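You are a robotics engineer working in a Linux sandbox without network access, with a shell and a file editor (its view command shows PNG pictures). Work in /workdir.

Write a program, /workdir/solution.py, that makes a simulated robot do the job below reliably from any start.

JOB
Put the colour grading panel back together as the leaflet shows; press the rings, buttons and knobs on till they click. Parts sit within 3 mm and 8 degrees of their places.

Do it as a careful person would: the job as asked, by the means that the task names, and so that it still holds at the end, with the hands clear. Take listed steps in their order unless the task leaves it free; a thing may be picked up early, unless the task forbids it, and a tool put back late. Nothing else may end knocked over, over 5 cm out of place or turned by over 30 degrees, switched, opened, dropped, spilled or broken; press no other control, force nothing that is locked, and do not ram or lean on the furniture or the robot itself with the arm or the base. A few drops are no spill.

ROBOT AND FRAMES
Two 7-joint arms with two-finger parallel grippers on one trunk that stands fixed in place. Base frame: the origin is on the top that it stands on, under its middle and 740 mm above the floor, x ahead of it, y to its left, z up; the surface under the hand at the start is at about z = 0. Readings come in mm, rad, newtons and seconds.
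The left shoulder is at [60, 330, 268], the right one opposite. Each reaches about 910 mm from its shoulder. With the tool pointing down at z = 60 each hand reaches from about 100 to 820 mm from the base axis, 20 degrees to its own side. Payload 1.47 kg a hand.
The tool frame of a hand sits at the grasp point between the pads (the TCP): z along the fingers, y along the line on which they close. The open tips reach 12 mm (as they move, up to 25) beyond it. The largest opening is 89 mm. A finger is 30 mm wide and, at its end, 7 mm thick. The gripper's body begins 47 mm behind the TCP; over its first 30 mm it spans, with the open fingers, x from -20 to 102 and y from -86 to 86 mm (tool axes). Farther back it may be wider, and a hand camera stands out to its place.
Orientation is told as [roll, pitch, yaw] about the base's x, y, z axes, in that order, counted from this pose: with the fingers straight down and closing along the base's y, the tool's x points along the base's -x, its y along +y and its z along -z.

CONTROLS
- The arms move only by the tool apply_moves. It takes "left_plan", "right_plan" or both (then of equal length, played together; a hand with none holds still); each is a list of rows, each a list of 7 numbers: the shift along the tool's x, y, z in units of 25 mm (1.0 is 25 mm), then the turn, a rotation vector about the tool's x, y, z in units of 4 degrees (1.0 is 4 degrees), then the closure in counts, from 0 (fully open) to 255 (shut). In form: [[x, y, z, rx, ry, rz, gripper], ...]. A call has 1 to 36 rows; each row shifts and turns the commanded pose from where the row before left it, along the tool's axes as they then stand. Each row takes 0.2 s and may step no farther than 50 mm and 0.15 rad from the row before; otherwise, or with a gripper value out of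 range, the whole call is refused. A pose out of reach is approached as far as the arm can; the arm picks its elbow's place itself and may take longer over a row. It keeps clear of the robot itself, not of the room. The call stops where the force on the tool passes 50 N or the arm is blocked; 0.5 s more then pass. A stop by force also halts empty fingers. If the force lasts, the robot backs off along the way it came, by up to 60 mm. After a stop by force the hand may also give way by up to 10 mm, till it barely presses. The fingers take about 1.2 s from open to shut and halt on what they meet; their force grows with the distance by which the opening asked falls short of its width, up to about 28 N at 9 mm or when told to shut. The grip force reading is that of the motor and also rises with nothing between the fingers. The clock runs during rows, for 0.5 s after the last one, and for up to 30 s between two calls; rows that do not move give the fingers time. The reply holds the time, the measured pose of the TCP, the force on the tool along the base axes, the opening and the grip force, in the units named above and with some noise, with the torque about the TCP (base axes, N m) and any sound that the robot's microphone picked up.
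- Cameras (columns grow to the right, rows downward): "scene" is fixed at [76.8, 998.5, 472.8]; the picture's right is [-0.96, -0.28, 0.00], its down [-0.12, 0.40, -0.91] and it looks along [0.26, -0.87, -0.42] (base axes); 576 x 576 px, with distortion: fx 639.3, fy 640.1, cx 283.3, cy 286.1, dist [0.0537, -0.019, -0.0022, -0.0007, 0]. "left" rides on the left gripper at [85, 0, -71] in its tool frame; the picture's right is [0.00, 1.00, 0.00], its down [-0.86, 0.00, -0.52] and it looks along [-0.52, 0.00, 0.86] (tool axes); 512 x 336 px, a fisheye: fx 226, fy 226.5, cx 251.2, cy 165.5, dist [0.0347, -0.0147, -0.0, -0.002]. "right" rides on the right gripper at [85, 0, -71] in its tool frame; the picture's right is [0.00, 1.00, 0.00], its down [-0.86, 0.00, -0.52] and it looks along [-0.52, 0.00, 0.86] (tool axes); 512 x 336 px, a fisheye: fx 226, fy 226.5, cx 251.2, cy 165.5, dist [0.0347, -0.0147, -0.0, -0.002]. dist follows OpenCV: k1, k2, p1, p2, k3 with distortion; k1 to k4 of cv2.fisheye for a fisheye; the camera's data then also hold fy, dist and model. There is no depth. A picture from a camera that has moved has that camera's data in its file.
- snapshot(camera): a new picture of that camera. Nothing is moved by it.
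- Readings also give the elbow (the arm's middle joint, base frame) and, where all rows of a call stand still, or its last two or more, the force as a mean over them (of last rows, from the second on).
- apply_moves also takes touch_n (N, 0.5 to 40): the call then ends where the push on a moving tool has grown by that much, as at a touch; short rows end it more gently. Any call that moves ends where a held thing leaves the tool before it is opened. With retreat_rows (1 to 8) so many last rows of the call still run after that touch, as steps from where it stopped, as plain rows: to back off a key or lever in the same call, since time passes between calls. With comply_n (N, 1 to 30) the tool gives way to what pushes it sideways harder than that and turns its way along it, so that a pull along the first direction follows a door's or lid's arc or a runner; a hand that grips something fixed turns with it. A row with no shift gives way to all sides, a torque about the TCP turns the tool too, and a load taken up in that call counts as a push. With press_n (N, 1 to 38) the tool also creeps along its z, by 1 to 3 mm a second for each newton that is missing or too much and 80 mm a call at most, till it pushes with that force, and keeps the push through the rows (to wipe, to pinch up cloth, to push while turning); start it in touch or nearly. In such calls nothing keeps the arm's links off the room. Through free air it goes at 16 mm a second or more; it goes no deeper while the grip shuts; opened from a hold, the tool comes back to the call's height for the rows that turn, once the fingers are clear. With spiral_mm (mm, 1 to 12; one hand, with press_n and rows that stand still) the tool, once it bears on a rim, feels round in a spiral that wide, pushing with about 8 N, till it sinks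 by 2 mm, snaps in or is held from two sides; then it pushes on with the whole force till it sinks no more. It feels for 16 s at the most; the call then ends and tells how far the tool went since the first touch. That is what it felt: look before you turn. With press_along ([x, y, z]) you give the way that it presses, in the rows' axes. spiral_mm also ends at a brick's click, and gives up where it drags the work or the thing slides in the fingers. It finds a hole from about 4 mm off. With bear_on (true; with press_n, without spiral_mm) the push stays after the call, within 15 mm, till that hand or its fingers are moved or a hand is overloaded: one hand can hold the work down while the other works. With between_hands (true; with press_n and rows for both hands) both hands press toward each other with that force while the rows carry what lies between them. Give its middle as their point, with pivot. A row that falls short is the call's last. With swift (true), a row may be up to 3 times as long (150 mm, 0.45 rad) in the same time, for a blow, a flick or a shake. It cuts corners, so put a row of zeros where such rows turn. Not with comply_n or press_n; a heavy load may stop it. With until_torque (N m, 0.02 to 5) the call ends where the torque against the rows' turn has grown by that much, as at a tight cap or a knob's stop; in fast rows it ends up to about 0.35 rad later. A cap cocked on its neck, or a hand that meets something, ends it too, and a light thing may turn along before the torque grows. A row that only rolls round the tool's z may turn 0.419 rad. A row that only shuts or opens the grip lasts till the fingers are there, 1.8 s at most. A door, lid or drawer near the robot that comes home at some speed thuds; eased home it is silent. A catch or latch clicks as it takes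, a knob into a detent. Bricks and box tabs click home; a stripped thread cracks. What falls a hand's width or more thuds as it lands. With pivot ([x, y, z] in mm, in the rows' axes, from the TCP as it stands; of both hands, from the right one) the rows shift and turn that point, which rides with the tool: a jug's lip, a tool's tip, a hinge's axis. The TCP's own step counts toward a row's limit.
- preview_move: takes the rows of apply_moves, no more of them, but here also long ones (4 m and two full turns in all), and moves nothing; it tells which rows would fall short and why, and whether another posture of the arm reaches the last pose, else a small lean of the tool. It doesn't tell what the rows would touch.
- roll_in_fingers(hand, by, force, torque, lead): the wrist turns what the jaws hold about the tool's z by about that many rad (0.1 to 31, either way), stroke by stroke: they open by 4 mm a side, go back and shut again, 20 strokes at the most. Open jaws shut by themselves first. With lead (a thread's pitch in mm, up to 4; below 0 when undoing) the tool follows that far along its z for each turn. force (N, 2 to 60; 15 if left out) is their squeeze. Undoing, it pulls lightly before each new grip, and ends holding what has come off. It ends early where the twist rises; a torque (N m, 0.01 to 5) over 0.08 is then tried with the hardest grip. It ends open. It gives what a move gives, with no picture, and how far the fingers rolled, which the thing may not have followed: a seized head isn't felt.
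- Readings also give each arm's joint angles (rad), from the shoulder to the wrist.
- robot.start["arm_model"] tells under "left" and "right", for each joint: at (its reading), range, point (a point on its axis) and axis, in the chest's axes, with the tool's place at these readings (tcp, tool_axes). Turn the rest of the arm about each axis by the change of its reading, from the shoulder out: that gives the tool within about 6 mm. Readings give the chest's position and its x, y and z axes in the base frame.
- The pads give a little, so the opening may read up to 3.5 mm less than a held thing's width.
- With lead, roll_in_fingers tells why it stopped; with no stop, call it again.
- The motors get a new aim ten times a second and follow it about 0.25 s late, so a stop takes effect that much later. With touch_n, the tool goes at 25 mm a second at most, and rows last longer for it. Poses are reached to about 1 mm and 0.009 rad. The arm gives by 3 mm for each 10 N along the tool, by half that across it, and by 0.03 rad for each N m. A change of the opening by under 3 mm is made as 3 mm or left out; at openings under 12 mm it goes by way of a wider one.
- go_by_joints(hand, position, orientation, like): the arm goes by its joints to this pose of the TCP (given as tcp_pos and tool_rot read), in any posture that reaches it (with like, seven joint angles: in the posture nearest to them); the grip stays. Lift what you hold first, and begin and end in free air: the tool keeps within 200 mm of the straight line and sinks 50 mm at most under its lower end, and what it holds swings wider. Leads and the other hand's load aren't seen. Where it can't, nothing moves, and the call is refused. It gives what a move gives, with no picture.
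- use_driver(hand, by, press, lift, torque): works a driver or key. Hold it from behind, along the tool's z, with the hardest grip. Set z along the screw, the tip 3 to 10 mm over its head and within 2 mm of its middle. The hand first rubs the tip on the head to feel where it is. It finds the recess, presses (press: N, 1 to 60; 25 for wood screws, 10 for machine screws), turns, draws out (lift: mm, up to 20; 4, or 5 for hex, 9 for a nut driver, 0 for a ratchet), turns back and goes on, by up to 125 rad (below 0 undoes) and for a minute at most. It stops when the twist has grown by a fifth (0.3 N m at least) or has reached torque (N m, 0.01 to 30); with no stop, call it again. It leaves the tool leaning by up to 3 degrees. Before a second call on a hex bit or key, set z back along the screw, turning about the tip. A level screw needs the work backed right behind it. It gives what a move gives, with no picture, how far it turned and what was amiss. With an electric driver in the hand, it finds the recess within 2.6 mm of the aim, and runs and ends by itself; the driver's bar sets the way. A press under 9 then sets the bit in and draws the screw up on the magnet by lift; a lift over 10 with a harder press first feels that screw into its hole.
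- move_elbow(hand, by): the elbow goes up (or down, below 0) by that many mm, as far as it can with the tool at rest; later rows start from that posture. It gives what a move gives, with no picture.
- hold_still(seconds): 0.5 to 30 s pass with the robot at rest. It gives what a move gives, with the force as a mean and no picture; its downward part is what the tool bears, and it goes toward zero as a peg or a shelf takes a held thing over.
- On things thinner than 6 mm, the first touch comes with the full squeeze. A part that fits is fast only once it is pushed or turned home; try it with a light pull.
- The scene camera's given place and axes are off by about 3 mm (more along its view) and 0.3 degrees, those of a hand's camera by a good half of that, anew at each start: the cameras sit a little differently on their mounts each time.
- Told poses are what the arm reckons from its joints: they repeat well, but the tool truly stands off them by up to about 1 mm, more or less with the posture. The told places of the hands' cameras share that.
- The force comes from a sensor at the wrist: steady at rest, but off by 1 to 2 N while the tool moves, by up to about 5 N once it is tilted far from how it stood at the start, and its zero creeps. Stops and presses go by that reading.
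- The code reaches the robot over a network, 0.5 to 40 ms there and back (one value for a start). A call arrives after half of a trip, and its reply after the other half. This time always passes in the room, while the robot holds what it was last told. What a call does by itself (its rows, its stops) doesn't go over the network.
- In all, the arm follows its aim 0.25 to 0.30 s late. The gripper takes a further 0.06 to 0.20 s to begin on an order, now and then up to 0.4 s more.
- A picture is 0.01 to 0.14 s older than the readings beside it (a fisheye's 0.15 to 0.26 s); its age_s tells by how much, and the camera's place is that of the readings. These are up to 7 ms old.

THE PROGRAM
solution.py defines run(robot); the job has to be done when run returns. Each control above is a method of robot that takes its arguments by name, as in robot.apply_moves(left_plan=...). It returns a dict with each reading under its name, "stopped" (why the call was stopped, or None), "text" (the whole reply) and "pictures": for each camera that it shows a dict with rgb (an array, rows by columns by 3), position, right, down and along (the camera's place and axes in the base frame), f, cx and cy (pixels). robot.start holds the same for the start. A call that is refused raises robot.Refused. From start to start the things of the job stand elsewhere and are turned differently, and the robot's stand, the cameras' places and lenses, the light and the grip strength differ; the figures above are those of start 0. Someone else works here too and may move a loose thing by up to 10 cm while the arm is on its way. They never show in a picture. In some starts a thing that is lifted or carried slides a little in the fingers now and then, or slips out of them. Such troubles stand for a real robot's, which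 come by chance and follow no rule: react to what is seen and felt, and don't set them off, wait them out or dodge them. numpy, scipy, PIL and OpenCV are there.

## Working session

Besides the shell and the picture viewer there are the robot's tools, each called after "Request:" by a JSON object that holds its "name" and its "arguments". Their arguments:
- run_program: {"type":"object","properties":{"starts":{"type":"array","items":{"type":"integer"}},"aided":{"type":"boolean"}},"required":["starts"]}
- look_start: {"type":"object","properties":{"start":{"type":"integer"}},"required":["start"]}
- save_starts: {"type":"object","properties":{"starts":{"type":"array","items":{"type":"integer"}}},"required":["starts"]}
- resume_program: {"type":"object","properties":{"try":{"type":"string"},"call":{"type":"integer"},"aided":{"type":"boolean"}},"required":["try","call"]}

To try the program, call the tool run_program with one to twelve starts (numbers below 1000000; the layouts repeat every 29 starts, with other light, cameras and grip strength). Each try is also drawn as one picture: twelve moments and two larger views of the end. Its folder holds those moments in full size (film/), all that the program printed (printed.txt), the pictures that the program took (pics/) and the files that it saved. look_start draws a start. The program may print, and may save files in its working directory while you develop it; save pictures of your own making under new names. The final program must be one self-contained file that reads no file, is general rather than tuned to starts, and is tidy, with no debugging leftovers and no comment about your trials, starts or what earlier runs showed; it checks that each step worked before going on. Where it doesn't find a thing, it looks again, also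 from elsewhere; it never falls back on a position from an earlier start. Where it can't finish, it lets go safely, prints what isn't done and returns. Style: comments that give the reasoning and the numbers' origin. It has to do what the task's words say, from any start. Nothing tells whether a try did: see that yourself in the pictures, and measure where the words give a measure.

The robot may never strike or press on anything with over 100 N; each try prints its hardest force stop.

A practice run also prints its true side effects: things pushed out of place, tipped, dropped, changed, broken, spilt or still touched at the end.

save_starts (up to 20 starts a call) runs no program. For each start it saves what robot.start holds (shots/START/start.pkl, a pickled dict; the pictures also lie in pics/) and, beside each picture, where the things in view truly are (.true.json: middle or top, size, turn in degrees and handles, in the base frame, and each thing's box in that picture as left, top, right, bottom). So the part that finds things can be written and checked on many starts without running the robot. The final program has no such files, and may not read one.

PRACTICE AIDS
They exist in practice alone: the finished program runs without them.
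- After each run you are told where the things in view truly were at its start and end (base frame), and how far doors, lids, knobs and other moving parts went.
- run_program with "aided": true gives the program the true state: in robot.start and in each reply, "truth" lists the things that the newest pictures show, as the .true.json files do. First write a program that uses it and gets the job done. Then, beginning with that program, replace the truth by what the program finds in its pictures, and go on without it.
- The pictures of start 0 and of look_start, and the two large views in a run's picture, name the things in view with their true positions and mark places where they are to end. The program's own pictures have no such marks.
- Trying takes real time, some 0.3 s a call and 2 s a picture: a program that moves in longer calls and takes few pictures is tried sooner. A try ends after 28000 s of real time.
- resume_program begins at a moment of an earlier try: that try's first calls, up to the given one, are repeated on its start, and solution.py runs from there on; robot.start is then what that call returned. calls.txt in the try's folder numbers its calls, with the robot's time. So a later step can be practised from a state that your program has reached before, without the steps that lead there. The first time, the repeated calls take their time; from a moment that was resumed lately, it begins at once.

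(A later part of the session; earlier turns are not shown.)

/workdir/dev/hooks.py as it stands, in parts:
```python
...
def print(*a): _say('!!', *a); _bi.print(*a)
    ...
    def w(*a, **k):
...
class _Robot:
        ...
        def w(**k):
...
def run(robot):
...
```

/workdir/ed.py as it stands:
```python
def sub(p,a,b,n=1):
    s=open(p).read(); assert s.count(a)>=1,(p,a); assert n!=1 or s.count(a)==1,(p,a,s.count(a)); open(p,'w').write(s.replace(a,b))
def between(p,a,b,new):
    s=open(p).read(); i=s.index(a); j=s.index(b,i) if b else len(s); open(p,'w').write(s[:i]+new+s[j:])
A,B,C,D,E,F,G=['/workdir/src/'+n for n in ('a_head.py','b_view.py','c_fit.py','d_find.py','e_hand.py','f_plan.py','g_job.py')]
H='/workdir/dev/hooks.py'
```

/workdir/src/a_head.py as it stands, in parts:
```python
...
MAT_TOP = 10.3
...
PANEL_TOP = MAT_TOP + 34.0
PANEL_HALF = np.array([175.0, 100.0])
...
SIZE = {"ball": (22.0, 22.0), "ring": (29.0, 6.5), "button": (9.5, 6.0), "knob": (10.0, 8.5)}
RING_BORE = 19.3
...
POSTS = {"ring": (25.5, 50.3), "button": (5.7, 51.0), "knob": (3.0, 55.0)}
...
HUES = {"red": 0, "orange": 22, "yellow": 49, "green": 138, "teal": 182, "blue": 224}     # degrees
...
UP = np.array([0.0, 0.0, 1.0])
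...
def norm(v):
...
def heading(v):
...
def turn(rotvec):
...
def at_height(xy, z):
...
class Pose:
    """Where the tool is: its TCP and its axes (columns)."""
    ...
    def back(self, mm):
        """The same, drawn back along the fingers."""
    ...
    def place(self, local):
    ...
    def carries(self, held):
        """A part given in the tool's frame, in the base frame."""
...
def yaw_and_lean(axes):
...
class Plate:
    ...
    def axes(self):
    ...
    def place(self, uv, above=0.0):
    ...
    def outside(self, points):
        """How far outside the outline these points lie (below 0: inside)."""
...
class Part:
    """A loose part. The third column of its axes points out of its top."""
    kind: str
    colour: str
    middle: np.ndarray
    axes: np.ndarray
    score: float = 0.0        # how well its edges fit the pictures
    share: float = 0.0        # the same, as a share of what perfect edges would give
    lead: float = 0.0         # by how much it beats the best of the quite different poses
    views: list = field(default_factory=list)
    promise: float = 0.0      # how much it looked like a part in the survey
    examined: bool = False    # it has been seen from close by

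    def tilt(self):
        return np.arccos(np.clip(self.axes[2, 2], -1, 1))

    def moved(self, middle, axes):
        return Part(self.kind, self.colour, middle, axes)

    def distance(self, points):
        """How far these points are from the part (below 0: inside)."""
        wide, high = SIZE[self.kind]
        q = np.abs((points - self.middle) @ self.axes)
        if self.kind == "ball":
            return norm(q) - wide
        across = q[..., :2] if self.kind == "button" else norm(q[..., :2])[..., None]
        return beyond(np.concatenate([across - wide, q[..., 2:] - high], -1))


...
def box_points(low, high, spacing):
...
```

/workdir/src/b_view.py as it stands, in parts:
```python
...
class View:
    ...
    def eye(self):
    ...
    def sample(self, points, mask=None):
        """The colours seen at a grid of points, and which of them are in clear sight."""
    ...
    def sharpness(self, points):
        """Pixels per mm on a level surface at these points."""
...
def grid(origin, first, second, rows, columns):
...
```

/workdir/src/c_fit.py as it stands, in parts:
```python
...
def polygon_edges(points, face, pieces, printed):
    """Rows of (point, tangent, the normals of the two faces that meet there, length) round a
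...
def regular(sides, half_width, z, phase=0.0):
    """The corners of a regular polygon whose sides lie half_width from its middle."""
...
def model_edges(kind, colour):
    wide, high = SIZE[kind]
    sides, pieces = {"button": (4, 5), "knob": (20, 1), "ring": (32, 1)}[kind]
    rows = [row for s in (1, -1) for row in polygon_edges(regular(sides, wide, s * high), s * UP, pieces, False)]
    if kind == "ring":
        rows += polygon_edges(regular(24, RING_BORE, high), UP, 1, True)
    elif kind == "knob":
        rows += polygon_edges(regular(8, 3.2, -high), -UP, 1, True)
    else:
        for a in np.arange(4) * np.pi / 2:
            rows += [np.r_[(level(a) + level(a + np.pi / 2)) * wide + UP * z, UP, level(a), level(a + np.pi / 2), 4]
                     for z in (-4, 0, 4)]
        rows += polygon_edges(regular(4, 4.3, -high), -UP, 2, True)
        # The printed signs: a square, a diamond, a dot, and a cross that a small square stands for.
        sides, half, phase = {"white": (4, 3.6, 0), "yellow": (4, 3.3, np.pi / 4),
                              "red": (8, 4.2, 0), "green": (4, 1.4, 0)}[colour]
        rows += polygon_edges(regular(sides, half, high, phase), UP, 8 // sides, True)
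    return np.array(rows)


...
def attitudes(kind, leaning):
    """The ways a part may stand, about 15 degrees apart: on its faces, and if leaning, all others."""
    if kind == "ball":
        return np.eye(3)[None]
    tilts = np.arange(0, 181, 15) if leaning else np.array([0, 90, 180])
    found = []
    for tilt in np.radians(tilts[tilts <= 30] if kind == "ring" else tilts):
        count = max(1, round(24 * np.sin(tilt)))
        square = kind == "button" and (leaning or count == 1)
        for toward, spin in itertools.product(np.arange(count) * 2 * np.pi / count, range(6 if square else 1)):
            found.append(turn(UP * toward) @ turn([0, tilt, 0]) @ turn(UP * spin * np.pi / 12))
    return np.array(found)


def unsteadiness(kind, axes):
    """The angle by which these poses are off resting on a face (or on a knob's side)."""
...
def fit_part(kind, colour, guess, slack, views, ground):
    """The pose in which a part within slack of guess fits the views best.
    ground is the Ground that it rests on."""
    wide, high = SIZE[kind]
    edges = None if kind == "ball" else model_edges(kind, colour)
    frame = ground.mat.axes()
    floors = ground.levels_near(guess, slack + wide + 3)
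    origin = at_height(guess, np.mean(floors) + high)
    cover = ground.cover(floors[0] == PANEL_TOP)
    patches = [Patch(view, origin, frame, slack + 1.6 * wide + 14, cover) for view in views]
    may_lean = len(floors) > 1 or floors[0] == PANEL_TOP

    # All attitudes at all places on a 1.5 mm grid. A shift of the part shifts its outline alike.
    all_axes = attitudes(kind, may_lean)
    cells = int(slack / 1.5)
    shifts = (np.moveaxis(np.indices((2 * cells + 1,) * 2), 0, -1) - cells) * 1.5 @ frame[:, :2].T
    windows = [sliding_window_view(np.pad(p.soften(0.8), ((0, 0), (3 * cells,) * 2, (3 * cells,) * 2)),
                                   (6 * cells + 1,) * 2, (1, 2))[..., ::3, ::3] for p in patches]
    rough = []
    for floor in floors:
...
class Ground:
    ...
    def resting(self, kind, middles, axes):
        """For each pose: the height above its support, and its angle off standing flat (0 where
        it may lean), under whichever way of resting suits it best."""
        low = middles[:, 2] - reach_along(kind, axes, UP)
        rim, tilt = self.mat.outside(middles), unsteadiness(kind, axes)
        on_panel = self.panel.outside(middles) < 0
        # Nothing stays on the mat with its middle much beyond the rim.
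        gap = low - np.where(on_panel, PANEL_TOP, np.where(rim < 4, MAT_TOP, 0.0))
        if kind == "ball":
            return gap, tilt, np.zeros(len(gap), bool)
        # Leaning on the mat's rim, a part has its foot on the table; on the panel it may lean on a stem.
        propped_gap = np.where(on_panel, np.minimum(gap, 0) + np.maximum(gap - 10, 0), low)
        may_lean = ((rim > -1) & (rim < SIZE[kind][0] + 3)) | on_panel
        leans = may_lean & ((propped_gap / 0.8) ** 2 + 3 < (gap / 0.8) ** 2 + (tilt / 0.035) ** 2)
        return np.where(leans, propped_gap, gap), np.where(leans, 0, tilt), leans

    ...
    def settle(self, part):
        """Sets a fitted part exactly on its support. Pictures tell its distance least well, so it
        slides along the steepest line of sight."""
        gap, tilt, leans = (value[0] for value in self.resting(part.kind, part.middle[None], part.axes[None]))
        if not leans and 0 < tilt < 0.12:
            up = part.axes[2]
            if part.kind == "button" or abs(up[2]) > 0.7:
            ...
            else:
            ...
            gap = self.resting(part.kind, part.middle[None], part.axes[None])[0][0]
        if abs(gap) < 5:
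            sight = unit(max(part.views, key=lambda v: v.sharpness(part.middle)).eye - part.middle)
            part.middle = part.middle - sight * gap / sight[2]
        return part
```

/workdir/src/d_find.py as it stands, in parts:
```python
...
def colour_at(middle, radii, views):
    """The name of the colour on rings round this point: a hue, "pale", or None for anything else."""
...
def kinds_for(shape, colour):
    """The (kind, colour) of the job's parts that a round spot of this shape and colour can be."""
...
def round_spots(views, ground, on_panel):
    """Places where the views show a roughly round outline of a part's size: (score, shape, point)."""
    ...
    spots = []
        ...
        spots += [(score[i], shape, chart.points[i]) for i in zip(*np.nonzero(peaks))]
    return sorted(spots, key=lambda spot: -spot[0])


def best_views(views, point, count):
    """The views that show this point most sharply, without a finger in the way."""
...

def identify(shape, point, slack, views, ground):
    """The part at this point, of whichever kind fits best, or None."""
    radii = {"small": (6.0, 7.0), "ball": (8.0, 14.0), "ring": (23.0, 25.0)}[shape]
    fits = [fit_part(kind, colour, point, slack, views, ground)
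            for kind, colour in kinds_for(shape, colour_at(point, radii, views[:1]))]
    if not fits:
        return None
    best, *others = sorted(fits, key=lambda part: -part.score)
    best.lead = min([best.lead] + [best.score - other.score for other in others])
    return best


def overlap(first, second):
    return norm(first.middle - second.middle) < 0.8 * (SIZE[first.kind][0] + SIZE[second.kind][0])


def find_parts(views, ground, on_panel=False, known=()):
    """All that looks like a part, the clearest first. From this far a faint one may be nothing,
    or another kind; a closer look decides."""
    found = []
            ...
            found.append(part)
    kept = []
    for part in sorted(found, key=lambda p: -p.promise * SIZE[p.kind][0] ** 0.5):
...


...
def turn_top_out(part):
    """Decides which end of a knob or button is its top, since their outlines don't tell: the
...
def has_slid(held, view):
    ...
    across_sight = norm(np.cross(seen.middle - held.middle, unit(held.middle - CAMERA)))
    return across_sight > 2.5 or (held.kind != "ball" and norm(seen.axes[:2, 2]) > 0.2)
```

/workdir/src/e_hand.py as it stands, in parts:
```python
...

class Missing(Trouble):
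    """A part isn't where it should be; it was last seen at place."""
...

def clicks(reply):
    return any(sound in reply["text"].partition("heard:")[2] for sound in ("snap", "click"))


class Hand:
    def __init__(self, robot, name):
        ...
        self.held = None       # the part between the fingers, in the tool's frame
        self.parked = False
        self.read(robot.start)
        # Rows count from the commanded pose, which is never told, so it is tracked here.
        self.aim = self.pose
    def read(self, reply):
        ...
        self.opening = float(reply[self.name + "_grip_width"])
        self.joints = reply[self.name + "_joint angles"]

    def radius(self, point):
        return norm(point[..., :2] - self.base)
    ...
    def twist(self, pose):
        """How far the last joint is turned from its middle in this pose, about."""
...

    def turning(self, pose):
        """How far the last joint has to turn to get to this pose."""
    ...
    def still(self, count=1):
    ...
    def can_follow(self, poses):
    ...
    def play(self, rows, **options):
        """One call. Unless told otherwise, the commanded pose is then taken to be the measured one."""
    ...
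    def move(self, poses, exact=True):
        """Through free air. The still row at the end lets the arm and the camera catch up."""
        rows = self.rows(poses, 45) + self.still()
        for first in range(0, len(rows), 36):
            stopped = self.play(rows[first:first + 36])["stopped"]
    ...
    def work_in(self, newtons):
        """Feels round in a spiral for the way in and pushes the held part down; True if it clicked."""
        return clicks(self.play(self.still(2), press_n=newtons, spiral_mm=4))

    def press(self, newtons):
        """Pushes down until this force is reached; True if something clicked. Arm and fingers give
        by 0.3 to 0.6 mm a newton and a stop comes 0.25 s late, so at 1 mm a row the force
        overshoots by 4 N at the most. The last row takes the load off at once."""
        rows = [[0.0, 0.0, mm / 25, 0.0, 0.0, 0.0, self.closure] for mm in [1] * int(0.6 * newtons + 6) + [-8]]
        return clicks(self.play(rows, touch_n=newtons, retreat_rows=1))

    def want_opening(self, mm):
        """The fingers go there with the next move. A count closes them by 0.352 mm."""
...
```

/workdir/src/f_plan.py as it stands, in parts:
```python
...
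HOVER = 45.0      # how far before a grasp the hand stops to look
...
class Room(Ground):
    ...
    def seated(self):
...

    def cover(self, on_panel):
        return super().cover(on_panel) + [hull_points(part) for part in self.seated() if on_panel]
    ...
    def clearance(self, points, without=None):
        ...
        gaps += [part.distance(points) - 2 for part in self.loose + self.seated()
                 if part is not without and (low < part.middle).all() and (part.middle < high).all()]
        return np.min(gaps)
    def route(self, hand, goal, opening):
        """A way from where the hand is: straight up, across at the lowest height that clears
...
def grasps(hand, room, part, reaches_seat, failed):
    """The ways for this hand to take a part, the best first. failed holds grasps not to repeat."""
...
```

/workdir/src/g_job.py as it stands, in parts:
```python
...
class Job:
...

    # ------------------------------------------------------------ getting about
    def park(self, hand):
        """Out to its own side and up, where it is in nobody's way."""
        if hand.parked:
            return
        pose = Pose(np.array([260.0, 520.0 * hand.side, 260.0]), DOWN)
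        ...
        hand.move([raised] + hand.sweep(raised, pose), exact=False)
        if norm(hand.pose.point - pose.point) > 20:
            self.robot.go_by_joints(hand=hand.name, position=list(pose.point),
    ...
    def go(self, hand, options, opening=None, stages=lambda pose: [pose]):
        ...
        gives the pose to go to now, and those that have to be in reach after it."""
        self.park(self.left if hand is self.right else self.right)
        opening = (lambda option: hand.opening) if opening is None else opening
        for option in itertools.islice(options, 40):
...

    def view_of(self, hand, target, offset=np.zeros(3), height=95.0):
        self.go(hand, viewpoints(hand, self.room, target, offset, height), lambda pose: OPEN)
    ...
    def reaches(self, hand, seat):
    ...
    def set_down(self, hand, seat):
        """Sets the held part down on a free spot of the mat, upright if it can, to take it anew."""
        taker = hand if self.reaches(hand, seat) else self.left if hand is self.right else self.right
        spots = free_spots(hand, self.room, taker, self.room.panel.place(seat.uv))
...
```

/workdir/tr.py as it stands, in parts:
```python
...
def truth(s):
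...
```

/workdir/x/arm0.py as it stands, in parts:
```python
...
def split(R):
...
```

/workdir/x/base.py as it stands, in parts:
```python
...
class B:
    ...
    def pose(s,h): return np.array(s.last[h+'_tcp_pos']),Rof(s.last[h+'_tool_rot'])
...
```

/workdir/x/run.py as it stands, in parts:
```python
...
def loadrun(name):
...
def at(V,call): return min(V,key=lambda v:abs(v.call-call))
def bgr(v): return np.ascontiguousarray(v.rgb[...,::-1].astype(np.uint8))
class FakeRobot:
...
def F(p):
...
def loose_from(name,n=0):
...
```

```bash
cd /workdir && cat > x/t20.py <<'E'
exec(open('/workdir/x/run.py').read())
V,room=loadrun('011_start8')
lines=[l for l in open('runs/011_start8/printed.txt') if 'loose:' in l]
ts=[float(l[1:7]) for l in lines]; n=max(i for i,t in enumerate(ts) if t<444); print(ts,n)
room.loose=loose_from('011_start8',n)
for p in room.loose: print(p.kind,p.colour,p.middle,p.share,p.promise)
v=at(V,301); print(v.call,F(Pose(v.tcp,v.tool)))
views=[w for w in V if 295<=w.call<=301]
part=identify('small',np.array([235.1,-344,6]),9,views,room); turn_top_out(part); print(part.middle,part.axes.round(2))
room.loose=[p for p in room.loose if not overlap(p,part)]+[part]
h=Hand(FakeRobot(),'right'); h.pose=h.aim=Pose(v.tcp,v.tool); h.opening=88
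h.joints=[0]*6+[h.twist(h.pose)*h.side]
for g in itertools.islice(grasps(h,room,part,True,[]),10):
    r=room.route(h,g.pose.back(HOVER),g.opening); print(F(g.pose),g.opening,r and len(r))
E
python3 x/t20.py
```

```text
[63.5, 250.1, 253.2, 260.8, 268.6] 4
knob green [ 203.6 -282.5   18.8] 0.32 1.02
button yellow [ 233.9 -196.8   16.3] 0.29 1.02
knob silver [ 348.8 -150.7   18.8] 0.32 0.95
button green [ 235.6 -158.7   16.3] 0.2 0.89
button white [ 182.7 -209.5   11.5] 0.25 0.87
button red [ 234.9 -345.5    6. ] 0.2 0.75
button white [ 176.4 -156.6    6. ] 0.07 0.61
knob red [ 365.3 -277.4   18.8] 0.27 0.73
knob red [ 230.5 -323.2   20.3] 0.21 0.58
knob silver [241.  -60.2  55.9] 0.08 0.38
knob silver [253.2 -41.7  55.5] -0.01 0.4
button white [350.7 -18.4  56. ] -0.01 0.39
button white [350.7  32.3  56.5] -0.0 0.38
button white [410.8 -48.   60.2] -0.11 0.23
ball white [271.4 -79.9  69.4] -0.18 0.19
knob blue [ 495.5 -241.4   18.8] 0.46 1.32
knob silver [ 424.8 -131.6   18.8] 0.37 1.24
knob silver [ 463.5 -316.8   18.8] 0.26 0.86
301 <[ 243.2 -340.2  107.2] y-43 l14>
[ 235.06517838 -344.03555104    6.        ] [[-0.03  1.    0.  ]
 [ 1.    0.03 -0.  ]
 [ 0.   -0.   -1.  ]]
```

```bash
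cd /workdir && for s in 010_start1 010_start5 011_start0 011_start2 011_start4 011_start7 011_start8 011_start15 011_start18 011_start26; do echo "== $s"; grep -B3 "slipped" runs/$s/printed.txt | sed -e 's/  */ /g' | cut -c1-210; done; python3 - <<'E'
exec(open('/workdir/x/run.py').read())
for n,s in (('011_start0',0),('010_start1',1),('011_start7',7),('011_start2',2),('011_start4',4)):
    V,room=loadrun(n)
    print(s,[(t['name'][:6],t['centre'],round(float(room.mat.outside(np.array(t['centre']))),1)) for t in truth(s) if 'ball' in t['name']])
E
```

```text
== 010_start1
== 010_start5
== 011_start0
== 011_start2
[ 288.0 #194] call right {'touch_n': 4.5} [309.2, -298.8, 38.5] F [-0.3, 0.2, 0.5] w 32.4 None
[ 290.3 #196] pick right <green button [ 309.2 -298.8 16.3] T0 sh0.41 ld5 pr1.50> <seat green button 56> -> <grasp <[ 309.2 -298.8 39. ] y120 l0> w19.0 o32.0 dTrue> (0.5s)
[ 293.4 #198] call right {} [362.8, -56.1, 97.6] F [-0.3, 0.4, 0.5] w 0.0 stopped in row 12 (right hand): the held thing left the tool; the commanded pose is now the measured one
green button: the green button has slipped out of the fingers
== 011_start4
== 011_start7
[ 293.1 #200] call left {'touch_n': 4.5} [449.5, 384.1, 35.8] F [-0.2, 0.5, -0.4] w 70.3 None
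[ 295.9 #202] pick left <silver ring [449.6 383.9 16.8] T0 sh0.51 ld206 pr1.32> <seat silver ring 114> -> <grasp <[449.6 383.9 35.7] y-142 l0> w58.0 o71.0 dTrue> (0.4s)
[ 298.3 #204] call left {} [379.0, 178.2, 110.0] F [-0.3, 0.7, -0.7] w 0.0 stopped in row 8 (left hand): the held thing left the tool; the commanded pose is now the measured one
silver ring: the silver ring has slipped out of the fingers
== 011_start8
== 011_start15
[ 311.6 #212] call right {'touch_n': 4.5} [69.3, -149.0, 30.1] F [-0.2, 0.3, 0.3] w 32.8 None
[ 313.9 #214] pick right <yellow button [ 66.1 -148.8 6. ] T0 sh0.53 ld34 pr0.85> <seat yellow button -56> -> <grasp <[ 69.8 -148.7 30.9] y1 l20> w19.0 o32.0 dFalse> (0.4s)
[ 316.4 #216] call right {} [254.2, -86.7, 99.8] F [-0.4, 0.5, -0.1] w 0.0 stopped in row 10 (right hand): the held thing left the tool; the commanded pose is now the measured one
yellow button: the yellow button has slipped out of the fingers
--
[ 390.0 #253] pick left <white button [ 316.3 -239. 9.5] T90 sh0.25 ld3 pr0.60> <seat white button -112> -> <grasp <[ 320.4 -247. 29.7] y117 l0> w19.0 o32.0 dFalse> (0.4s)
[ 393.5 #255] go left -> <[ 262. -153.2 37.1] y120 l62> (0.0s)
[ 395.5 #256] call left {'touch_n': 3.5} [262.9, -153.0, 46.7] F [1.6, 0.1, -0.7] w 0.0 stopped in row 8 (left hand): the held thing left the tool; the commanded pose is now the measured one
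white button: the white button has slipped out of the fingers
== 011_start18
== 011_start26
0 [('teal t', [190.0, 347.0, 32.0], 1.4), ('white ', [445.0, 445.0, 33.0], -86.5), ('orange', [196.0, 252.0, 32.0], -4.6), ('trackb', [285.0, 518.0, 17.0], -93.5), ('trackb', [360.0, 445.0, 17.0], -168.5), ('trackb', [450.0, 535.0, 17.0], -81.6)]
1 [('teal t', [190.0, 162.0, 32.0], 0.9), ('white ', [445.0, 245.0, 33.0], -85.8), ('orange', [275.0, 245.0, 33.0], -84.2), ('trackb', [270.0, 335.0, 17.0], -79.3), ('trackb', [360.0, 245.0, 17.0], -169.2), ('trackb', [450.0, 351.0, 17.0], -68.6)]
7 [('teal t', [192.0, 191.0, 32.0], -1.1), ('white ', [445.0, 295.0, 33.0], -85.8), ('orange', [275.0, 295.0, 33.0], -84.2), ('trackb', [311.0, 381.0, 17.0], -89.1), ('trackb', [360.0, 295.0, 17.0], -169.2), ('trackb', [450.0, 385.0, 17.0], -80.8)]
2 [('teal t', [360.0, 335.0, 33.0], -84.6), ('white ', [445.0, 245.0, 33.0], -85.5), ('orange', [223.0, 222.0, 32.0], -32.5), ('trackb', [270.0, 335.0, 17.0], -79.7), ('trackb', [360.0, 245.0, 17.0], -169.5), ('trackb', [462.0, 345.0, 17.0], -68.3)]
4 [('teal t', [360.0, 485.0, 33.0], -85.0), ('white ', [445.0, 395.0, 33.0], -84.6), ('orange', [275.0, 395.0, 33.0], -85.4), ('trackb', [198.0, 290.0, 17.0], -8.1), ('trackb', [360.0, 395.0, 17.0], -169.6), ('trackb', [450.0, 485.0, 17.0], -79.4)]
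```

```bash
cd /workdir && cat > x/t21.py <<'E'
exec(open('/workdir/x/run.py').read())
tiles=[]
for n in ('011_start8','011_start4','010_start5','011_start2'):
    V,room=loadrun(n)
    for col in ('green','red','yellow','white'):
        for v in V:
            if v.held and v.held.kind=='button' and v.held.colour==col:
                # the view just before it was picked
                i=V.index(v); w=V[i-1]
                p=Pose(v.tcp,v.tool).carries(v.held)
                pts=grid(np.array([-12.,-12,6]),np.array([.1,0,0]),np.array([0,.1,0]),240,240)@p.axes.T+p.middle
                tiles.append(np.clip(v.sample(pts)[0],0,255)[...,::-1].astype(np.uint8)); break
        else: tiles.append(np.zeros((240,240,3),np.uint8))
cv2.imwrite('v/a.png',np.vstack([np.hstack(tiles[i:i+4]) for i in range(0,16,4)]))
E
python3 x/t21.py
```

```text
(no output)
```

View /workdir/v/a.png

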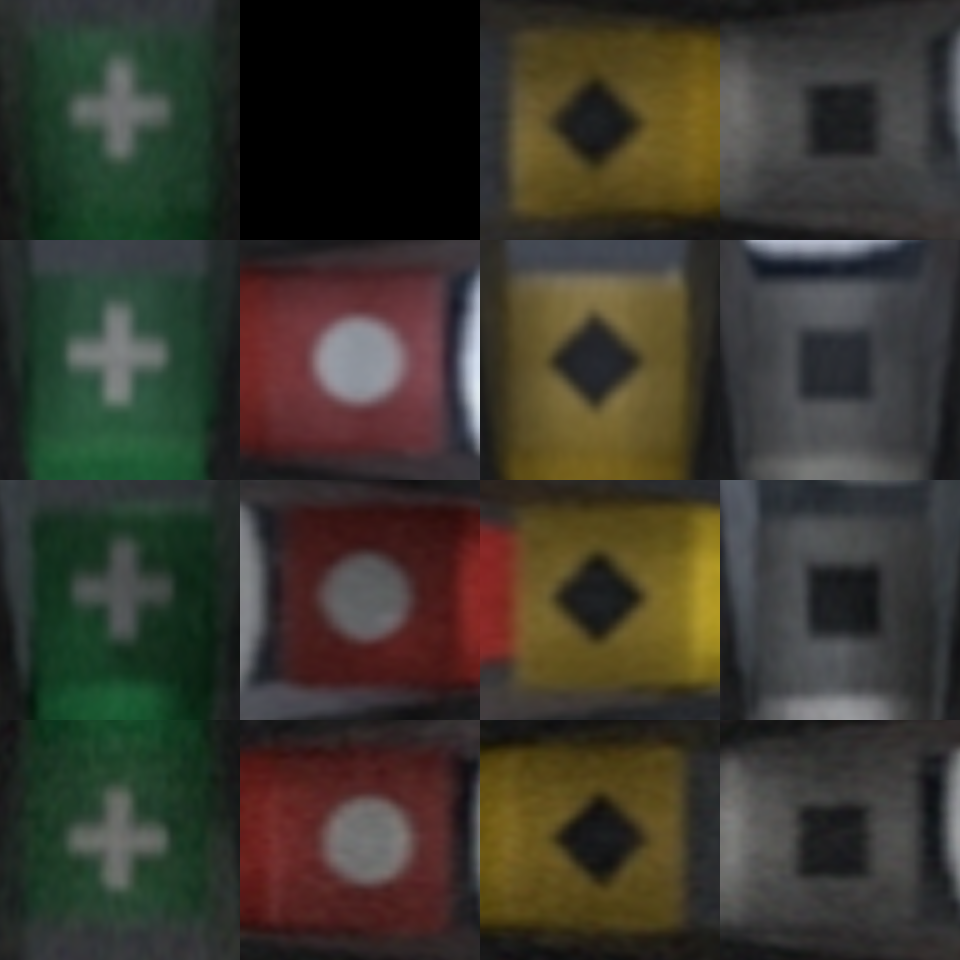

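```bash
cd /workdir && cat > x/e1.py <<'EOF'
exec(open('/workdir/ed.py').read())
# --- signs
between(C,"        # The printed signs:","    return np.array(rows)",
'''        # The printed signs: a square, a diamond, a dot and a cross.
        cross = np.vstack([np.array([[5, -1.3, high], [5, 1.3, high], [1.3, 1.3, high]]) @ turn(UP * a).T
                           for a in np.arange(4) * np.pi / 2])
        sign = {"white": regular(4, 3.6, high), "yellow": regular(4, 3.2, high, np.pi / 4),
                "red": regular(8, 4.4, high), "green": cross}[colour]
        rows += polygon_edges(sign, UP, max(8 // len(sign), 1), True)
''')
# --- ring: all attitudes, bottom bore
sub(C,'''        rows += polygon_edges(regular(24, RING_BORE, high), UP, 1, True)
''','''        rows += polygon_edges(regular(24, RING_BORE, high), UP, 1, True)
        rows += polygon_edges(regular(24, POSTS["ring"][0], -high), -UP, 1, True)
''')
sub(C,'''    for tilt in np.radians(tilts[tilts <= 30] if kind == "ring" else tilts):''','''    for tilt in np.radians(tilts):''')
sub(C,'''    may_lean = len(floors) > 1 or floors[0] == PANEL_TOP
''','''    may_lean = len(floors) > 1 or ground.panel.outside(guess) < slack + wide
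''')
between(C,"        rim, tilt = self.mat.outside(middles)","        leans = may_lean &",
'''        rim, wall, tilt = self.mat.outside(middles), self.panel.outside(middles), unsteadiness(kind, axes)
        # Nothing stays on the mat with its middle much beyond the rim, and a ball on the table
        # comes no nearer to it than 18 mm.
        gap = low - np.where(wall < 0, PANEL_TOP, np.where(rim < (12 if kind == "ball" else 4), MAT_TOP, 0.0))
        if kind == "ball":
            return gap, tilt, np.zeros(len(gap), bool)
        # Leaning on the mat's rim, a part has its foot on the table; leaning on the panel's side,
        # on the mat. On the panel it may be propped up by a stem.
        reach = SIZE[kind][0] + 3
        propped_gap = np.select([wall < 0, wall < reach], [np.minimum(gap, 0) + np.maximum(gap - 10, 0), gap], low)
        may_lean = ((rim > -1) & (rim < reach)) | (wall < reach)
''')
sub(C,"        if abs(gap) < 5:\n",'        if abs(gap) < 5 or part.kind == "ball":\n')

# --- held parts
sub(D,'''    return across_sight > 2.5 or (held.kind != "ball" and norm(seen.axes[:2, 2]) > 0.2)''',
'''    # A well centres its ball by itself.
    return across_sight > 6 if held.kind == "ball" else across_sight > 2.8 or norm(seen.axes[:2, 2]) > 0.25''')

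# --- hand
sub(E,'''        self.parked = False
        self.read(robot.start)''','''        self.parked = False
        self.clicked = False   # a click was heard since this was last cleared
        self.read(robot.start)''')
sub(E,'''def clicks(reply):
    return any(sound in reply["text"].partition("heard:")[2] for sound in ("snap", "click"))


''','')
sub(E,'''        self.joints = reply[self.name + "_joint angles"]
''','''        self.joints = reply[self.name + "_joint angles"]
        self.clicked |= any(sound in reply.get("text", "").partition("heard:")[2] for sound in ("snap", "click"))
''')
sub(E,'''        """Feels round in a spiral for the way in and pushes the held part down; True if it clicked."""
        return clicks(self.play(self.still(2), press_n=newtons, spiral_mm=4))''',
'''        """Feels round in a spiral for the way in and pushes the held part down."""
        self.play(self.still(2), press_n=newtons, spiral_mm=4)''')
sub(E,'''        """Pushes down until this force is reached; True if something clicked. Arm and fingers give
        by 0.3 to 0.6 mm a newton and a stop comes 0.25 s late, so at 1 mm a row the force
        overshoots by 4 N at the most. The last row takes the load off at once."""''',
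'''        """Pushes down until this force is reached. Arm and fingers give by 0.3 to 0.6 mm a newton
        and a stop comes 0.25 s late, so at 1 mm a row the force overshoots by 4 N at the most.
        The last row takes the load off at once."""''')
sub(E,"        return clicks(self.play(rows, touch_n=newtons, retreat_rows=1))","        self.play(rows, touch_n=newtons, retreat_rows=1)")
sub(E,'''    def turning(self, pose):''','''    def wound_up(self):
        """Rows let the elbow drift sideways and the wrist flip over, till a joint meets its end.
        In the usual posture the arm lies in one upright plane, with joints 3 and 5 near 0."""
        return abs(self.joints[2]) > 1.0 or abs(self.joints[4]) > 1.7

    def unwind(self, pose):
        """Goes by the joints to a pose high over the table, into the usual posture."""
        usual = [-self.side * heading(pose.point[:2] - self.base), -0.5, 0.0, 2.3, 0.0, 1.3, self.side * self.twist(pose)]
        self.robot.go_by_joints(hand=self.name, position=pose.point.tolist(), like=[float(a) for a in usual],
                                orientation=[0.0, 0.0, float(yaw_and_lean(pose.axes)[0])])
        self.play(self.still())

    def turning(self, pose):''')
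sub(E,'''        rows = self.rows(poses, 45) + self.still()
''','''        # A part that slips out keeps its speed, and a ball rolls on: 75 mm/s for it, 140 for others.
        stride = 45 if not self.held else 15 if self.held.kind == "ball" else 28
        rows = self.rows(poses, stride) + self.still()
''')

# --- job
between(G,'''        if norm(hand.pose.point - pose.point) > 20:''',"    def view_of(",
'''        if norm(hand.pose.point - pose.point) > 20 or max(np.abs(hand.joints[2:5:2])) > 0.3:
            hand.unwind(pose)
        hand.parked = True

    def go(self, hand, options, opening=None, stages=lambda pose: [pose]):
        """Moves to the first of the options that the arm can reach, and returns it. stages(option)
        gives the pose to go to now, and those that have to be in reach after it."""
        self.park(self.other(hand))
        if hand.wound_up():
            self.park(hand)
        opening = (lambda option: hand.opening) if opening is None else opening
        barred = []
        for option in options:
            goal, *later = stages(option)
            if any(norm(goal.point - pose.point) < 20 and np.trace(goal.axes.T @ pose.axes) > 2.99 for pose in barred):
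                continue
            route = self.room.route(hand, goal, opening(option))
            if route and hand.can_follow(route + later):
                hand.want_opening(opening(option))
                hand.move(route)
                return option
            barred.append(goal)
            if len(barred) == 30:
                break
        raise NoWay(f"the {hand.name} hand finds no way there")

''')
sub(G,'''    # ------------------------------------------------------------ getting about
''','''    # ------------------------------------------------------------ getting about
    def other(self, hand):
        return self.left if hand is self.right else self.right

''')
sub(G,"        self.park(self.left if hand is self.right else self.right)\n","        self.park(self.other(hand))\n")
sub(G,"taker = hand if self.reaches(hand, seat) else self.left if hand is self.right else self.right","taker = hand if self.reaches(hand, seat) else self.other(hand)")
sub(E,'''class Missing(Trouble):''','''class NoWay(Trouble):
    """The arm can't get to any of the poses that would do."""


class Missing(Trouble):''')
EOF
python3 x/e1.py && grep -n "clicks\|clicked" src/*.py
```

```text
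src/e_hand.py:29:        self.clicked = False   # a click was heard since this was last cleared
src/e_hand.py:39:        self.clicked |= any(sound in reply.get("text", "").partition("heard:")[2] for sound in ("snap", "click"))
src/f_plan.py:16:        """The part as it sits here, clicked home."""
src/g_job.py:337:        clicked = False
src/g_job.py:339:            # A ring slides in the fingers before it clicks, so it is only worked onto its collar.
src/g_job.py:340:            clicked = hand.work_in(12 if kind == "ring" else 20)
src/g_job.py:341:            if not clicked and above() > first_touch / 2 + 0.7:
src/g_job.py:346:        if clicked or (kind != "ball" and self.press_home(hand, seat, place)):
src/g_job.py:355:        """Presses on the top of a part that is on its seat but hasn't clicked: on a ring with a
src/g_job.py:364:            clicked = hand.press(newtons)
src/g_job.py:366:            if clicked:
src/g_job.py:405:            # It is on its seat already. If the hardest press brings no click, it had clicked before.
```

```bash
cd /workdir && cat > x/t22.py <<'E'
exec(open('/workdir/x/run.py').read())
V,room=loadrun('011_start7')
P=np.array([404,240,34.])
vs=[v for v in V if 205<v.call<260 and v.sharpness(P)>0.5 and v.sample(P[None,None])[1].all()][:4]
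print([v.call for v in vs])
cv2.imwrite('v/a.png',np.vstack([np.hstack([bgr(v) for v in vs[i:i+2]]) for i in (0,2)]))
for v in vs:
    print([ (t['centre'],t['tilt']) for t in v.d['truth'] if 'ring' in t['name']])
E
python3 x/t22.py
```

```text
[211, 214, 220, 223]
[([294.0, 50.0, 51.0], 0), ([360.0, 295.0, 17.0], 0), ([403.0, 241.0, 36.0], 48)]
[([294.0, 50.0, 51.0], 0), ([360.0, 295.0, 17.0], 0), ([403.0, 241.0, 36.0], 48)]
[([294.0, 50.0, 51.0], 0), ([360.0, 295.0, 17.0], 0), ([403.0, 241.0, 36.0], 48)]
[([294.0, 50.0, 51.0], 0), ([360.0, 295.0, 17.0], 0), ([403.0, 241.0, 36.0], 48)]
```

View /workdir/v/a.png

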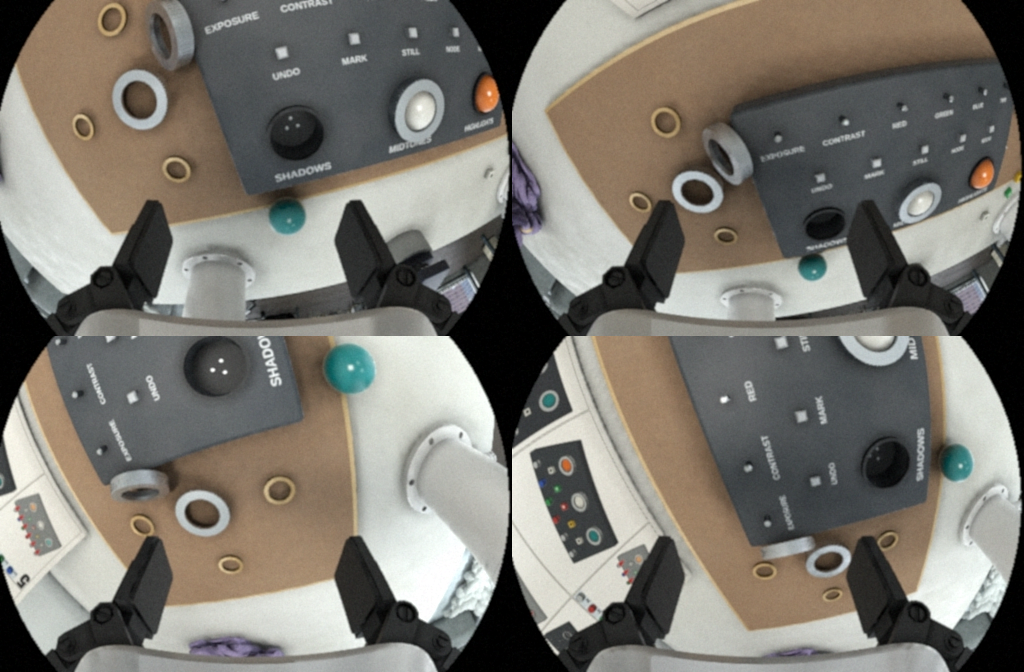

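```bash
cd /workdir && cat > x/e2.py <<'EOF'
exec(open('/workdir/ed.py').read())
between(D,"def identify(","def overlap(",
'''def identify(shape, point, slack, views, ground):
    """The part at this point, of whichever kind fits best, or None."""
    colour = "pale" if shape == "ring" else colour_at(point, (8.0, 14.0) if shape == "ball" else (6.0, 7.0), views[:1])
    fits = [fit_part(kind, colour, point, slack, views, ground) for kind, colour in kinds_for(shape, colour)]
    if not fits:
        return None
    best, *others = sorted(fits, key=lambda part: -part.score)
    best.lead = min([best.lead] + [best.score - other.score for other in others])
    return best


def least_share(part, ground):
    """The share from which a fit counts as a part. Real ones reach 0.2 to 0.5, and stems, collars and
    labels 0.1; only a small pale part on the grey table or at the mat's rim is fainter than that."""
    faint = SIZE[part.kind][0] < 20 and part.colour not in HUES and ground.mat.outside(part.middle) > -15
    return -0.04 if faint and ground.panel.outside(part.middle) > 0 else 0.11


''')
between(D,"def find_parts(","    kept = []",
'''def spots_by_panel(panel):
    """A ring that has fallen against the panel's side isn't round from above, so its shape is tried
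    all along there."""
    return [(0.3, "ring", at_height(panel.place(uv), 30.0))
            for uv in box_points(-PANEL_HALF - 14, PANEL_HALF + 14, 22) if (np.abs(uv) > PANEL_HALF + 13).any()]


def find_parts(spots, views, ground, known=()):
    """All that looks like a part at these spots, the clearest first. From this far a faint one may
    be nothing, or another kind; a closer look decides."""
    found = []
    for roundness, shape, point in spots:
        certain = [part for part in found if part.share > 0.15 and (shape == "small" or part.kind in ("ball", "ring"))]
        if any(norm((point - part.middle)[:2]) < SIZE[part.kind][0] + 4 for part in [*known, *certain]):
            continue
        near = best_views(views, point, 3)
        part = identify(shape, point, 7.5 if shape == "small" else 12, near, ground) if near else None
        if part and max(roundness, roundness + part.share) > 0.3 and part.share > least_share(part, ground) - 0.15:
            part.promise = roundness + part.share
            found.append(part)
''')
sub(D,"    return sorted(spots, key=lambda spot: -spot[0])","    return sorted(spots, key=lambda spot: -spot[0])[:70]")
EOF
python3 x/e2.py; cat > x/t23.py <<'E'
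exec(open('/workdir/x/run.py').read())
V,room=loadrun('011_start7')
for s in room.seats: s.filled = (s.kind=='ball' and s.colour!='teal') or (s.kind=='ring' and s.uv[0]==0)
def P(p): return f"<{p.colour} {p.kind} {p.middle.round(1)} T{np.degrees(p.tilt()):.0f} sh{p.share:.2f} ld{p.lead:.0f} pr{p.promise:.2f}>"
for c in (208,211,214,217,220,223):
    v=at(V,c); t=time.time()
    f=find_parts(round_spots([v],room,False)+spots_by_panel(room.panel),[v],room,room.seated())
    g=find_parts(round_spots([v],room,True),[v],room,room.seated())
    print(v.call,v.eye.round(),'%.1fs'%(time.time()-t),*map(P,f),'|',*map(P,g))
E
python3 x/t23.py
```

```text
211 [375. 180. 216.] 12.7s <silver ring [360.4 293.7  16.8] T0 sh0.44 ld94 pr1.33> <teal ball [180.8 192.5  22. ] T0 sh0.34 ld26 pr0.85> <silver ring [402.5 239.5  36.2] T48 sh0.19 ld38 pr0.49> <silver ring [452.  275.6  39.3] T90 sh0.09 ld4 pr0.36> <silver ring [216.5 213.3  39.3] T90 sh0.03 ld1 pr0.33> <white button [187.5 218.5  19.8] T90 sh0.00 ld0 pr0.30> | <silver knob [354.3 112.8  57.9] T63 sh0.01 ld1 pr0.46> <white button [351.7 162.3  57.1] T94 sh0.02 ld0 pr0.45> <white button [355.   58.6  58. ] T131 sh-0.00 ld0 pr0.41> <white button [260.7 152.2  57.8] T57 sh0.03 ld1 pr0.39> <white button [398.8 144.9  53.6] T167 sh0.09 ld0 pr0.37> <silver ring [402.3 223.4  73.3] T90 sh0.06 ld8 pr0.33> <white button [267.7  74.1  59.1] T128 sh0.00 ld0 pr0.33> <white button [400.6 176.1  56.6] T92 sh-0.02 ld0 pr0.32> <white button [336.6  58.1  57.7] T126 sh-0.01 ld2 pr0.30>
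211 [375. 180. 216.] 12.6s <silver ring [360.4 293.7  16.8] T0 sh0.44 ld94 pr1.33> <teal ball [180.8 192.5  22. ] T0 sh0.34 ld26 pr0.85> <silver ring [402.5 239.5  36.2] T48 sh0.19 ld38 pr0.49> <silver ring [452.  275.6  39.3] T90 sh0.09 ld4 pr0.36> <silver ring [216.5 213.3  39.3] T90 sh0.03 ld1 pr0.33> <white button [187.5 218.5  19.8] T90 sh0.00 ld0 pr0.30> | <silver knob [354.3 112.8  57.9] T63 sh0.01 ld1 pr0.46> <white button [351.7 162.3  57.1] T94 sh0.02 ld0 pr0.45> <white button [355.   58.6  58. ] T131 sh-0.00 ld0 pr0.41> <white button [260.7 152.2  57.8] T57 sh0.03 ld1 pr0.39> <white button [398.8 144.9  53.6] T167 sh0.09 ld0 pr0.37> <silver ring [402.3 223.4  73.3] T90 sh0.06 ld8 pr0.33> <white button [267.7  74.1  59.1] T128 sh0.00 ld0 pr0.33> <white button [400.6 176.1  56.6] T92 sh-0.02 ld0 pr0.32> <white button [336.6  58.1  57.7] T126 sh-0.01 ld2 pr0.30>
214 [486. 181. 218.] 12.2s <silver ring [360.4 294.1  16.8] T0 sh0.39 ld51 pr1.22> <silver ring [402.6 240.2  36.4] T49 sh0.20 ld30 pr0.50> <silver ring [221.3 213.2  39.3] T90 sh0.17 ld1 pr0.47> <silver knob [372.1 242.9  20.3] T90 sh0.01 ld4 pr0.38> <silver ring [236.   55.8  16.8] T180 sh0.02 ld0 pr0.32> <silver ring [235.8  -5.4  16.8] T0 sh0.01 ld0 pr0.31> <silver ring [440.7 109.3  40. ] T78 sh0.00 ld1 pr0.30> | <silver ring [316.9 166.8  74. ] T99 sh0.08 ld5 pr0.46> <white button [362.4 113.5  57.2] T140 sh0.03 ld1 pr0.44> <white button [359.3 163.1  56.5] T132 sh0.01 ld3 pr0.42> <white button [360.2  59.7  58.2] T132 sh-0.02 ld0 pr0.39> <silver knob [408.4  37.9  57.4] T50 sh0.01 ld1 pr0.37> <white button [408.4 131.7  58.4] T104 sh-0.03 ld0 pr0.36> <white button [433.1 215.8  56. ] T112 sh-0.01 ld0 pr0.35> <white button [408.9 196.8  57.7] T61 sh-0.03 ld0 pr0.34> <white button [362.    8.5  57.9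] T136 sh-0.02 ld1 pr0.31> <white button [408.4  88.6  59.2] T114 sh-0.03 ld0 pr0.30>
217 [376. 290. 218.] 7.0s <silver ring [359.6 294.8  16.8] T0 sh0.52 ld114 pr1.43> <teal ball [180.3 184.6  22. ] T0 sh0.33 ld21 pr0.80> <white ball [395.  243.8  32.3] T0 sh0.36 ld28 pr0.60> <silver ring [300.8 225.   39.3] T90 sh0.13 ld4 pr0.43> <silver ring [215.8 226.3  40. ] T80 sh0.02 ld0 pr0.32> | <white button [354.8 172.6  60.2] T127 sh0.00 ld1 pr0.42> <white button [271.7 166.6  60. ] T120 sh-0.02 ld0 pr0.28>
220 [271. 181. 217.] 8.9s <silver ring [359.1 293.7  16.8] T0 sh0.41 ld67 pr1.28> <teal ball [191.4 190.8  32.3] T0 sh0.41 ld61 pr1.19> <silver ring [401.8 239.7  36.6] T50 sh0.22 ld13 pr0.52> <white button [183.1 220.3   9.5] T90 sh0.03 ld0 pr0.32> | <white ball [288.4 167.1  66.3] T0 sh0.03 ld6 pr0.52> <silver knob [251.4 160.1  54.3] T90 sh0.04 ld0 pr0.44> <white button [382.1 224.3  58.9] T119 sh0.11 ld0 pr0.39> <silver knob [348.6 163.2  55.5] T97 sh-0.02 ld0 pr0.35>
223 [381.  72. 218.] 12.4s <silver ring [360.3 293.6  16.8] T0 sh0.33 ld32 pr0.97> <teal ball [180.5 198.3  22. ] T0 sh0.28 ld17 pr0.67> <silver ring [320.9 234.3  39.3] T90 sh0.07 ld0 pr0.37> <silver ring [403.6 242.3  35.3] T45 sh0.06 ld0 pr0.36> <silver ring [238.2 189.1  39.3] T90 sh0.01 ld0 pr0.31> | <white button [355.  106.9  57.7] T101 sh0.03 ld2 pr0.44> <silver knob [355.7 153.7  57.7] T61 sh-0.01 ld0 pr0.44> <white button [354.6  46.   55.6] T34 sh0.12 ld0 pr0.42> <white button [383.7 222.2  56.5] T134 sh-0.02 ld0 pr0.42> <silver knob [403.6 180.2  54.3] T90 sh-0.03 ld0 pr0.36> <white button [401.4 135.9  56.9] T111 sh-0.03 ld0 pr0.35> <white button [261.8 143.8  58. ] T58 sh-0.01 ld0 pr0.31> <white button [417.9 221.6  57.7] T46 sh-0.04 ld0 pr0.27>
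```

```bash
cd /workdir && cat > x/e3.py <<'EOF'
exec(open('/workdir/ed.py').read())
sub(C,'''    for tilt in np.radians(tilts):''','''    # Nearly on its rim, a ring looks too much like a piece of the panel's or the mat's edge.
    for tilt in np.radians(tilts[np.abs(tilts - 90) > 15] if kind == "ring" and leaning else tilts):''')
between(D,"def identify(","def overlap(",
'''def identify(shape, point, slack, views, room):
    """The part at this point, of whichever kind that the panel still lacks fits best, or None."""
    colour = "pale" if shape == "ring" else colour_at(point, (8.0, 14.0) if shape == "ball" else (6.0, 7.0), views[:1])
    fits = [fit_part(*sort, point, slack, views, room) for sort in kinds_for(shape, colour) if room.empty_seats(*sort)]
    if not fits:
        return None
    best, *others = sorted(fits, key=lambda part: -part.score)
    best.lead = min([best.lead] + [best.score - other.score for other in others])
    return best


def least_share(part, room, from_afar=False):
    """The share from which a fit counts as a part. Real ones reach 0.2 to 0.5; stems, collars and
    labels 0.12. A pale part on the grey table is fainter, and so is a small one from afar."""
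    if room.panel.outside(part.middle) < 0:
        return 0.15
    faint = part.colour not in HUES and room.mat.outside(part.middle) > -15 and room.panel.outside(part.middle) > 30
    return 0.11 - 0.15 * faint - 0.15 * (from_afar and SIZE[part.kind][0] < 20)


''')
sub(D,"def find_parts(spots, views, ground, known=()):","def find_parts(spots, views, room):")
sub(D,'''    found = []
    for roundness, shape, point in spots:''','''    found, known = [], room.seated()
    for roundness, shape, point in spots:''')
sub(D,'''12, near, ground) if near else None
        if part and max(roundness, roundness + part.share) > 0.3 and part.share > least_share(part, ground) - 0.15:''',
'''12, near, room) if near else None
        if part and max(roundness, roundness + part.share) > 0.3 and part.share > least_share(part, room, True):''')
sub(F,'''    def cover(self, on_panel):''','''    def empty_seats(self, kind, colour):
        return [seat for seat in self.seats if (seat.kind, seat.colour) == (kind, colour) and not seat.filled]

    def cover(self, on_panel):''')
sub(F,'''                 if part is not without and (low < part.middle).all() and (part.middle < high).all()]''',
'''                 if part is not without and not part.doubtful and (low < part.middle).all() and (part.middle < high).all()]''')
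sub(A,'''    examined: bool = False    # it has been seen from close by
''','''    examined: bool = False    # it has been seen from close by
    doubtful: bool = False    # it didn't show in a close view of its neighbour
''')
EOF
python3 x/e3.py; cat > x/t24.py <<'E'
exec(open('/workdir/x/run.py').read())
def P(p): return f"<{p.colour[:3]} {p.kind[:3]} {p.middle.round().astype(int)} T{np.degrees(p.tilt()):.0f} sh{p.share:.2f} pr{p.promise:.2f}>"
for n in sys.argv[1:]:
    V,room=loadrun(n); s=int(n.split('start')[1])%29; t=time.time()
    vs=V[:10]
    f=find_parts(round_spots(vs,room,False),vs,room); T=truth(s); used=set(); miss=[]
    for tr in T:
        if 'grading' in tr['name']: continue
        m=[p for p in f if norm((p.middle-tr['centre'])[:2])<8]
        if not m: miss.append((tr['name'],tr['centre']))
        elif m[0].kind not in tr['name'] or m[0].promise<0.55: print('  weak',tr['name'],P(m[0]))
        used|=set(map(id,m))
    print(n,'%.0fs'%(time.time()-t),'missing',miss,'extra',*[P(p) for p in f if id(p) not in used])
E
python3 x/t24.py 010_start1 010_start5 011_start0 011_start2 011_start4 011_start7 011_start8 011_start15 011_start18 011_start26
```

```text
010_start1 11s missing [] extra <whi but [ 251 -287   16] T0 sh0.31 pr0.98> <gre but [ 191 -304   16] T0 sh0.17 pr0.80>
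010_start5 9s missing [] extra <gre but [ 275 -467    6] T0 sh0.24 pr0.97> <whi but [ 258 -392   16] T0 sh0.28 pr0.97> <sil kno [397 596  10] T90 sh-0.06 pr0.26>
011_start0 11s missing [] extra <gre but [ 256 -152   16] T0 sh0.21 pr0.89> <whi but [171 -61   6] T0 sh0.00 pr0.60> <whi but [188 274  15] T63 sh-0.15 pr0.17>
  weak white panel button <sil kno [ 184 -427   10] T90 sh-0.06 pr0.35>
011_start2 10s missing [] extra <whi but [ 268 -303   16] T0 sh0.25 pr0.91> <gre but [ 204 -253   16] T0 sh0.15 pr0.79> <sil kno [615 216  10] T90 sh-0.08 pr0.26> <sil kno [ 201 -431   10] T90 sh-0.12 pr0.18>
011_start4 11s missing [] extra <gre but [267 -72  16] T0 sh0.27 pr0.95> <whi but [ 203 -122   16] T0 sh0.17 pr0.78> <sil rin [443 723  29] T90 sh0.02 pr0.32> <sil kno [ 285 -777   10] T90 sh-0.16 pr0.15>
  weak silver panel knob <sil kno [ 541 -255   13] T34 sh0.05 pr0.46>
011_start7 11s missing [] extra <gre but [ 154 -263    6] T0 sh0.19 pr0.87> <whi but [ 117 -192    6] T0 sh0.05 pr0.57>
  weak white panel button <sil kno [ 185 -210   13] T64 sh-0.16 pr0.26>
011_start8 9s missing [] extra <gre but [ 236 -158   16] T0 sh0.18 pr0.87> <whi but [ 179 -153   11] T26 sh-0.08 pr0.32> <sil rin [537 699   6] T0 sh-0.04 pr0.29>
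  weak white panel button <whi but [ 318 -240   10] T90 sh0.06 pr0.52>
011_start15 9s missing [] extra <gre but [219 -24  16] T0 sh0.19 pr0.87> <whi but [ 206 -162   16] T0 sh0.16 pr0.74>
  weak white panel button <whi but [ 186 -330   10] T34 sh-0.04 pr0.39>
011_start18 10s missing [] extra <gre but [ 287 -271   16] T0 sh0.27 pr0.95> <whi but [ 257 -123   16] T0 sh0.23 pr0.89> <sil rin [553 705  29] T90 sh-0.04 pr0.28>
  weak silver panel knob <sil kno [ 545 -268   10] T90 sh0.04 pr0.50>
  weak silver panel knob <sil kno [ 345 -439   10] T90 sh0.08 pr0.52>
011_start26 11s missing [] extra <gre but [ 240 -436    9] T90 sh0.24 pr0.87> <whi but [ 205 -208   16] T0 sh0.21 pr0.80> <sil kno [400 597  10] T90 sh-0.06 pr0.26>
```

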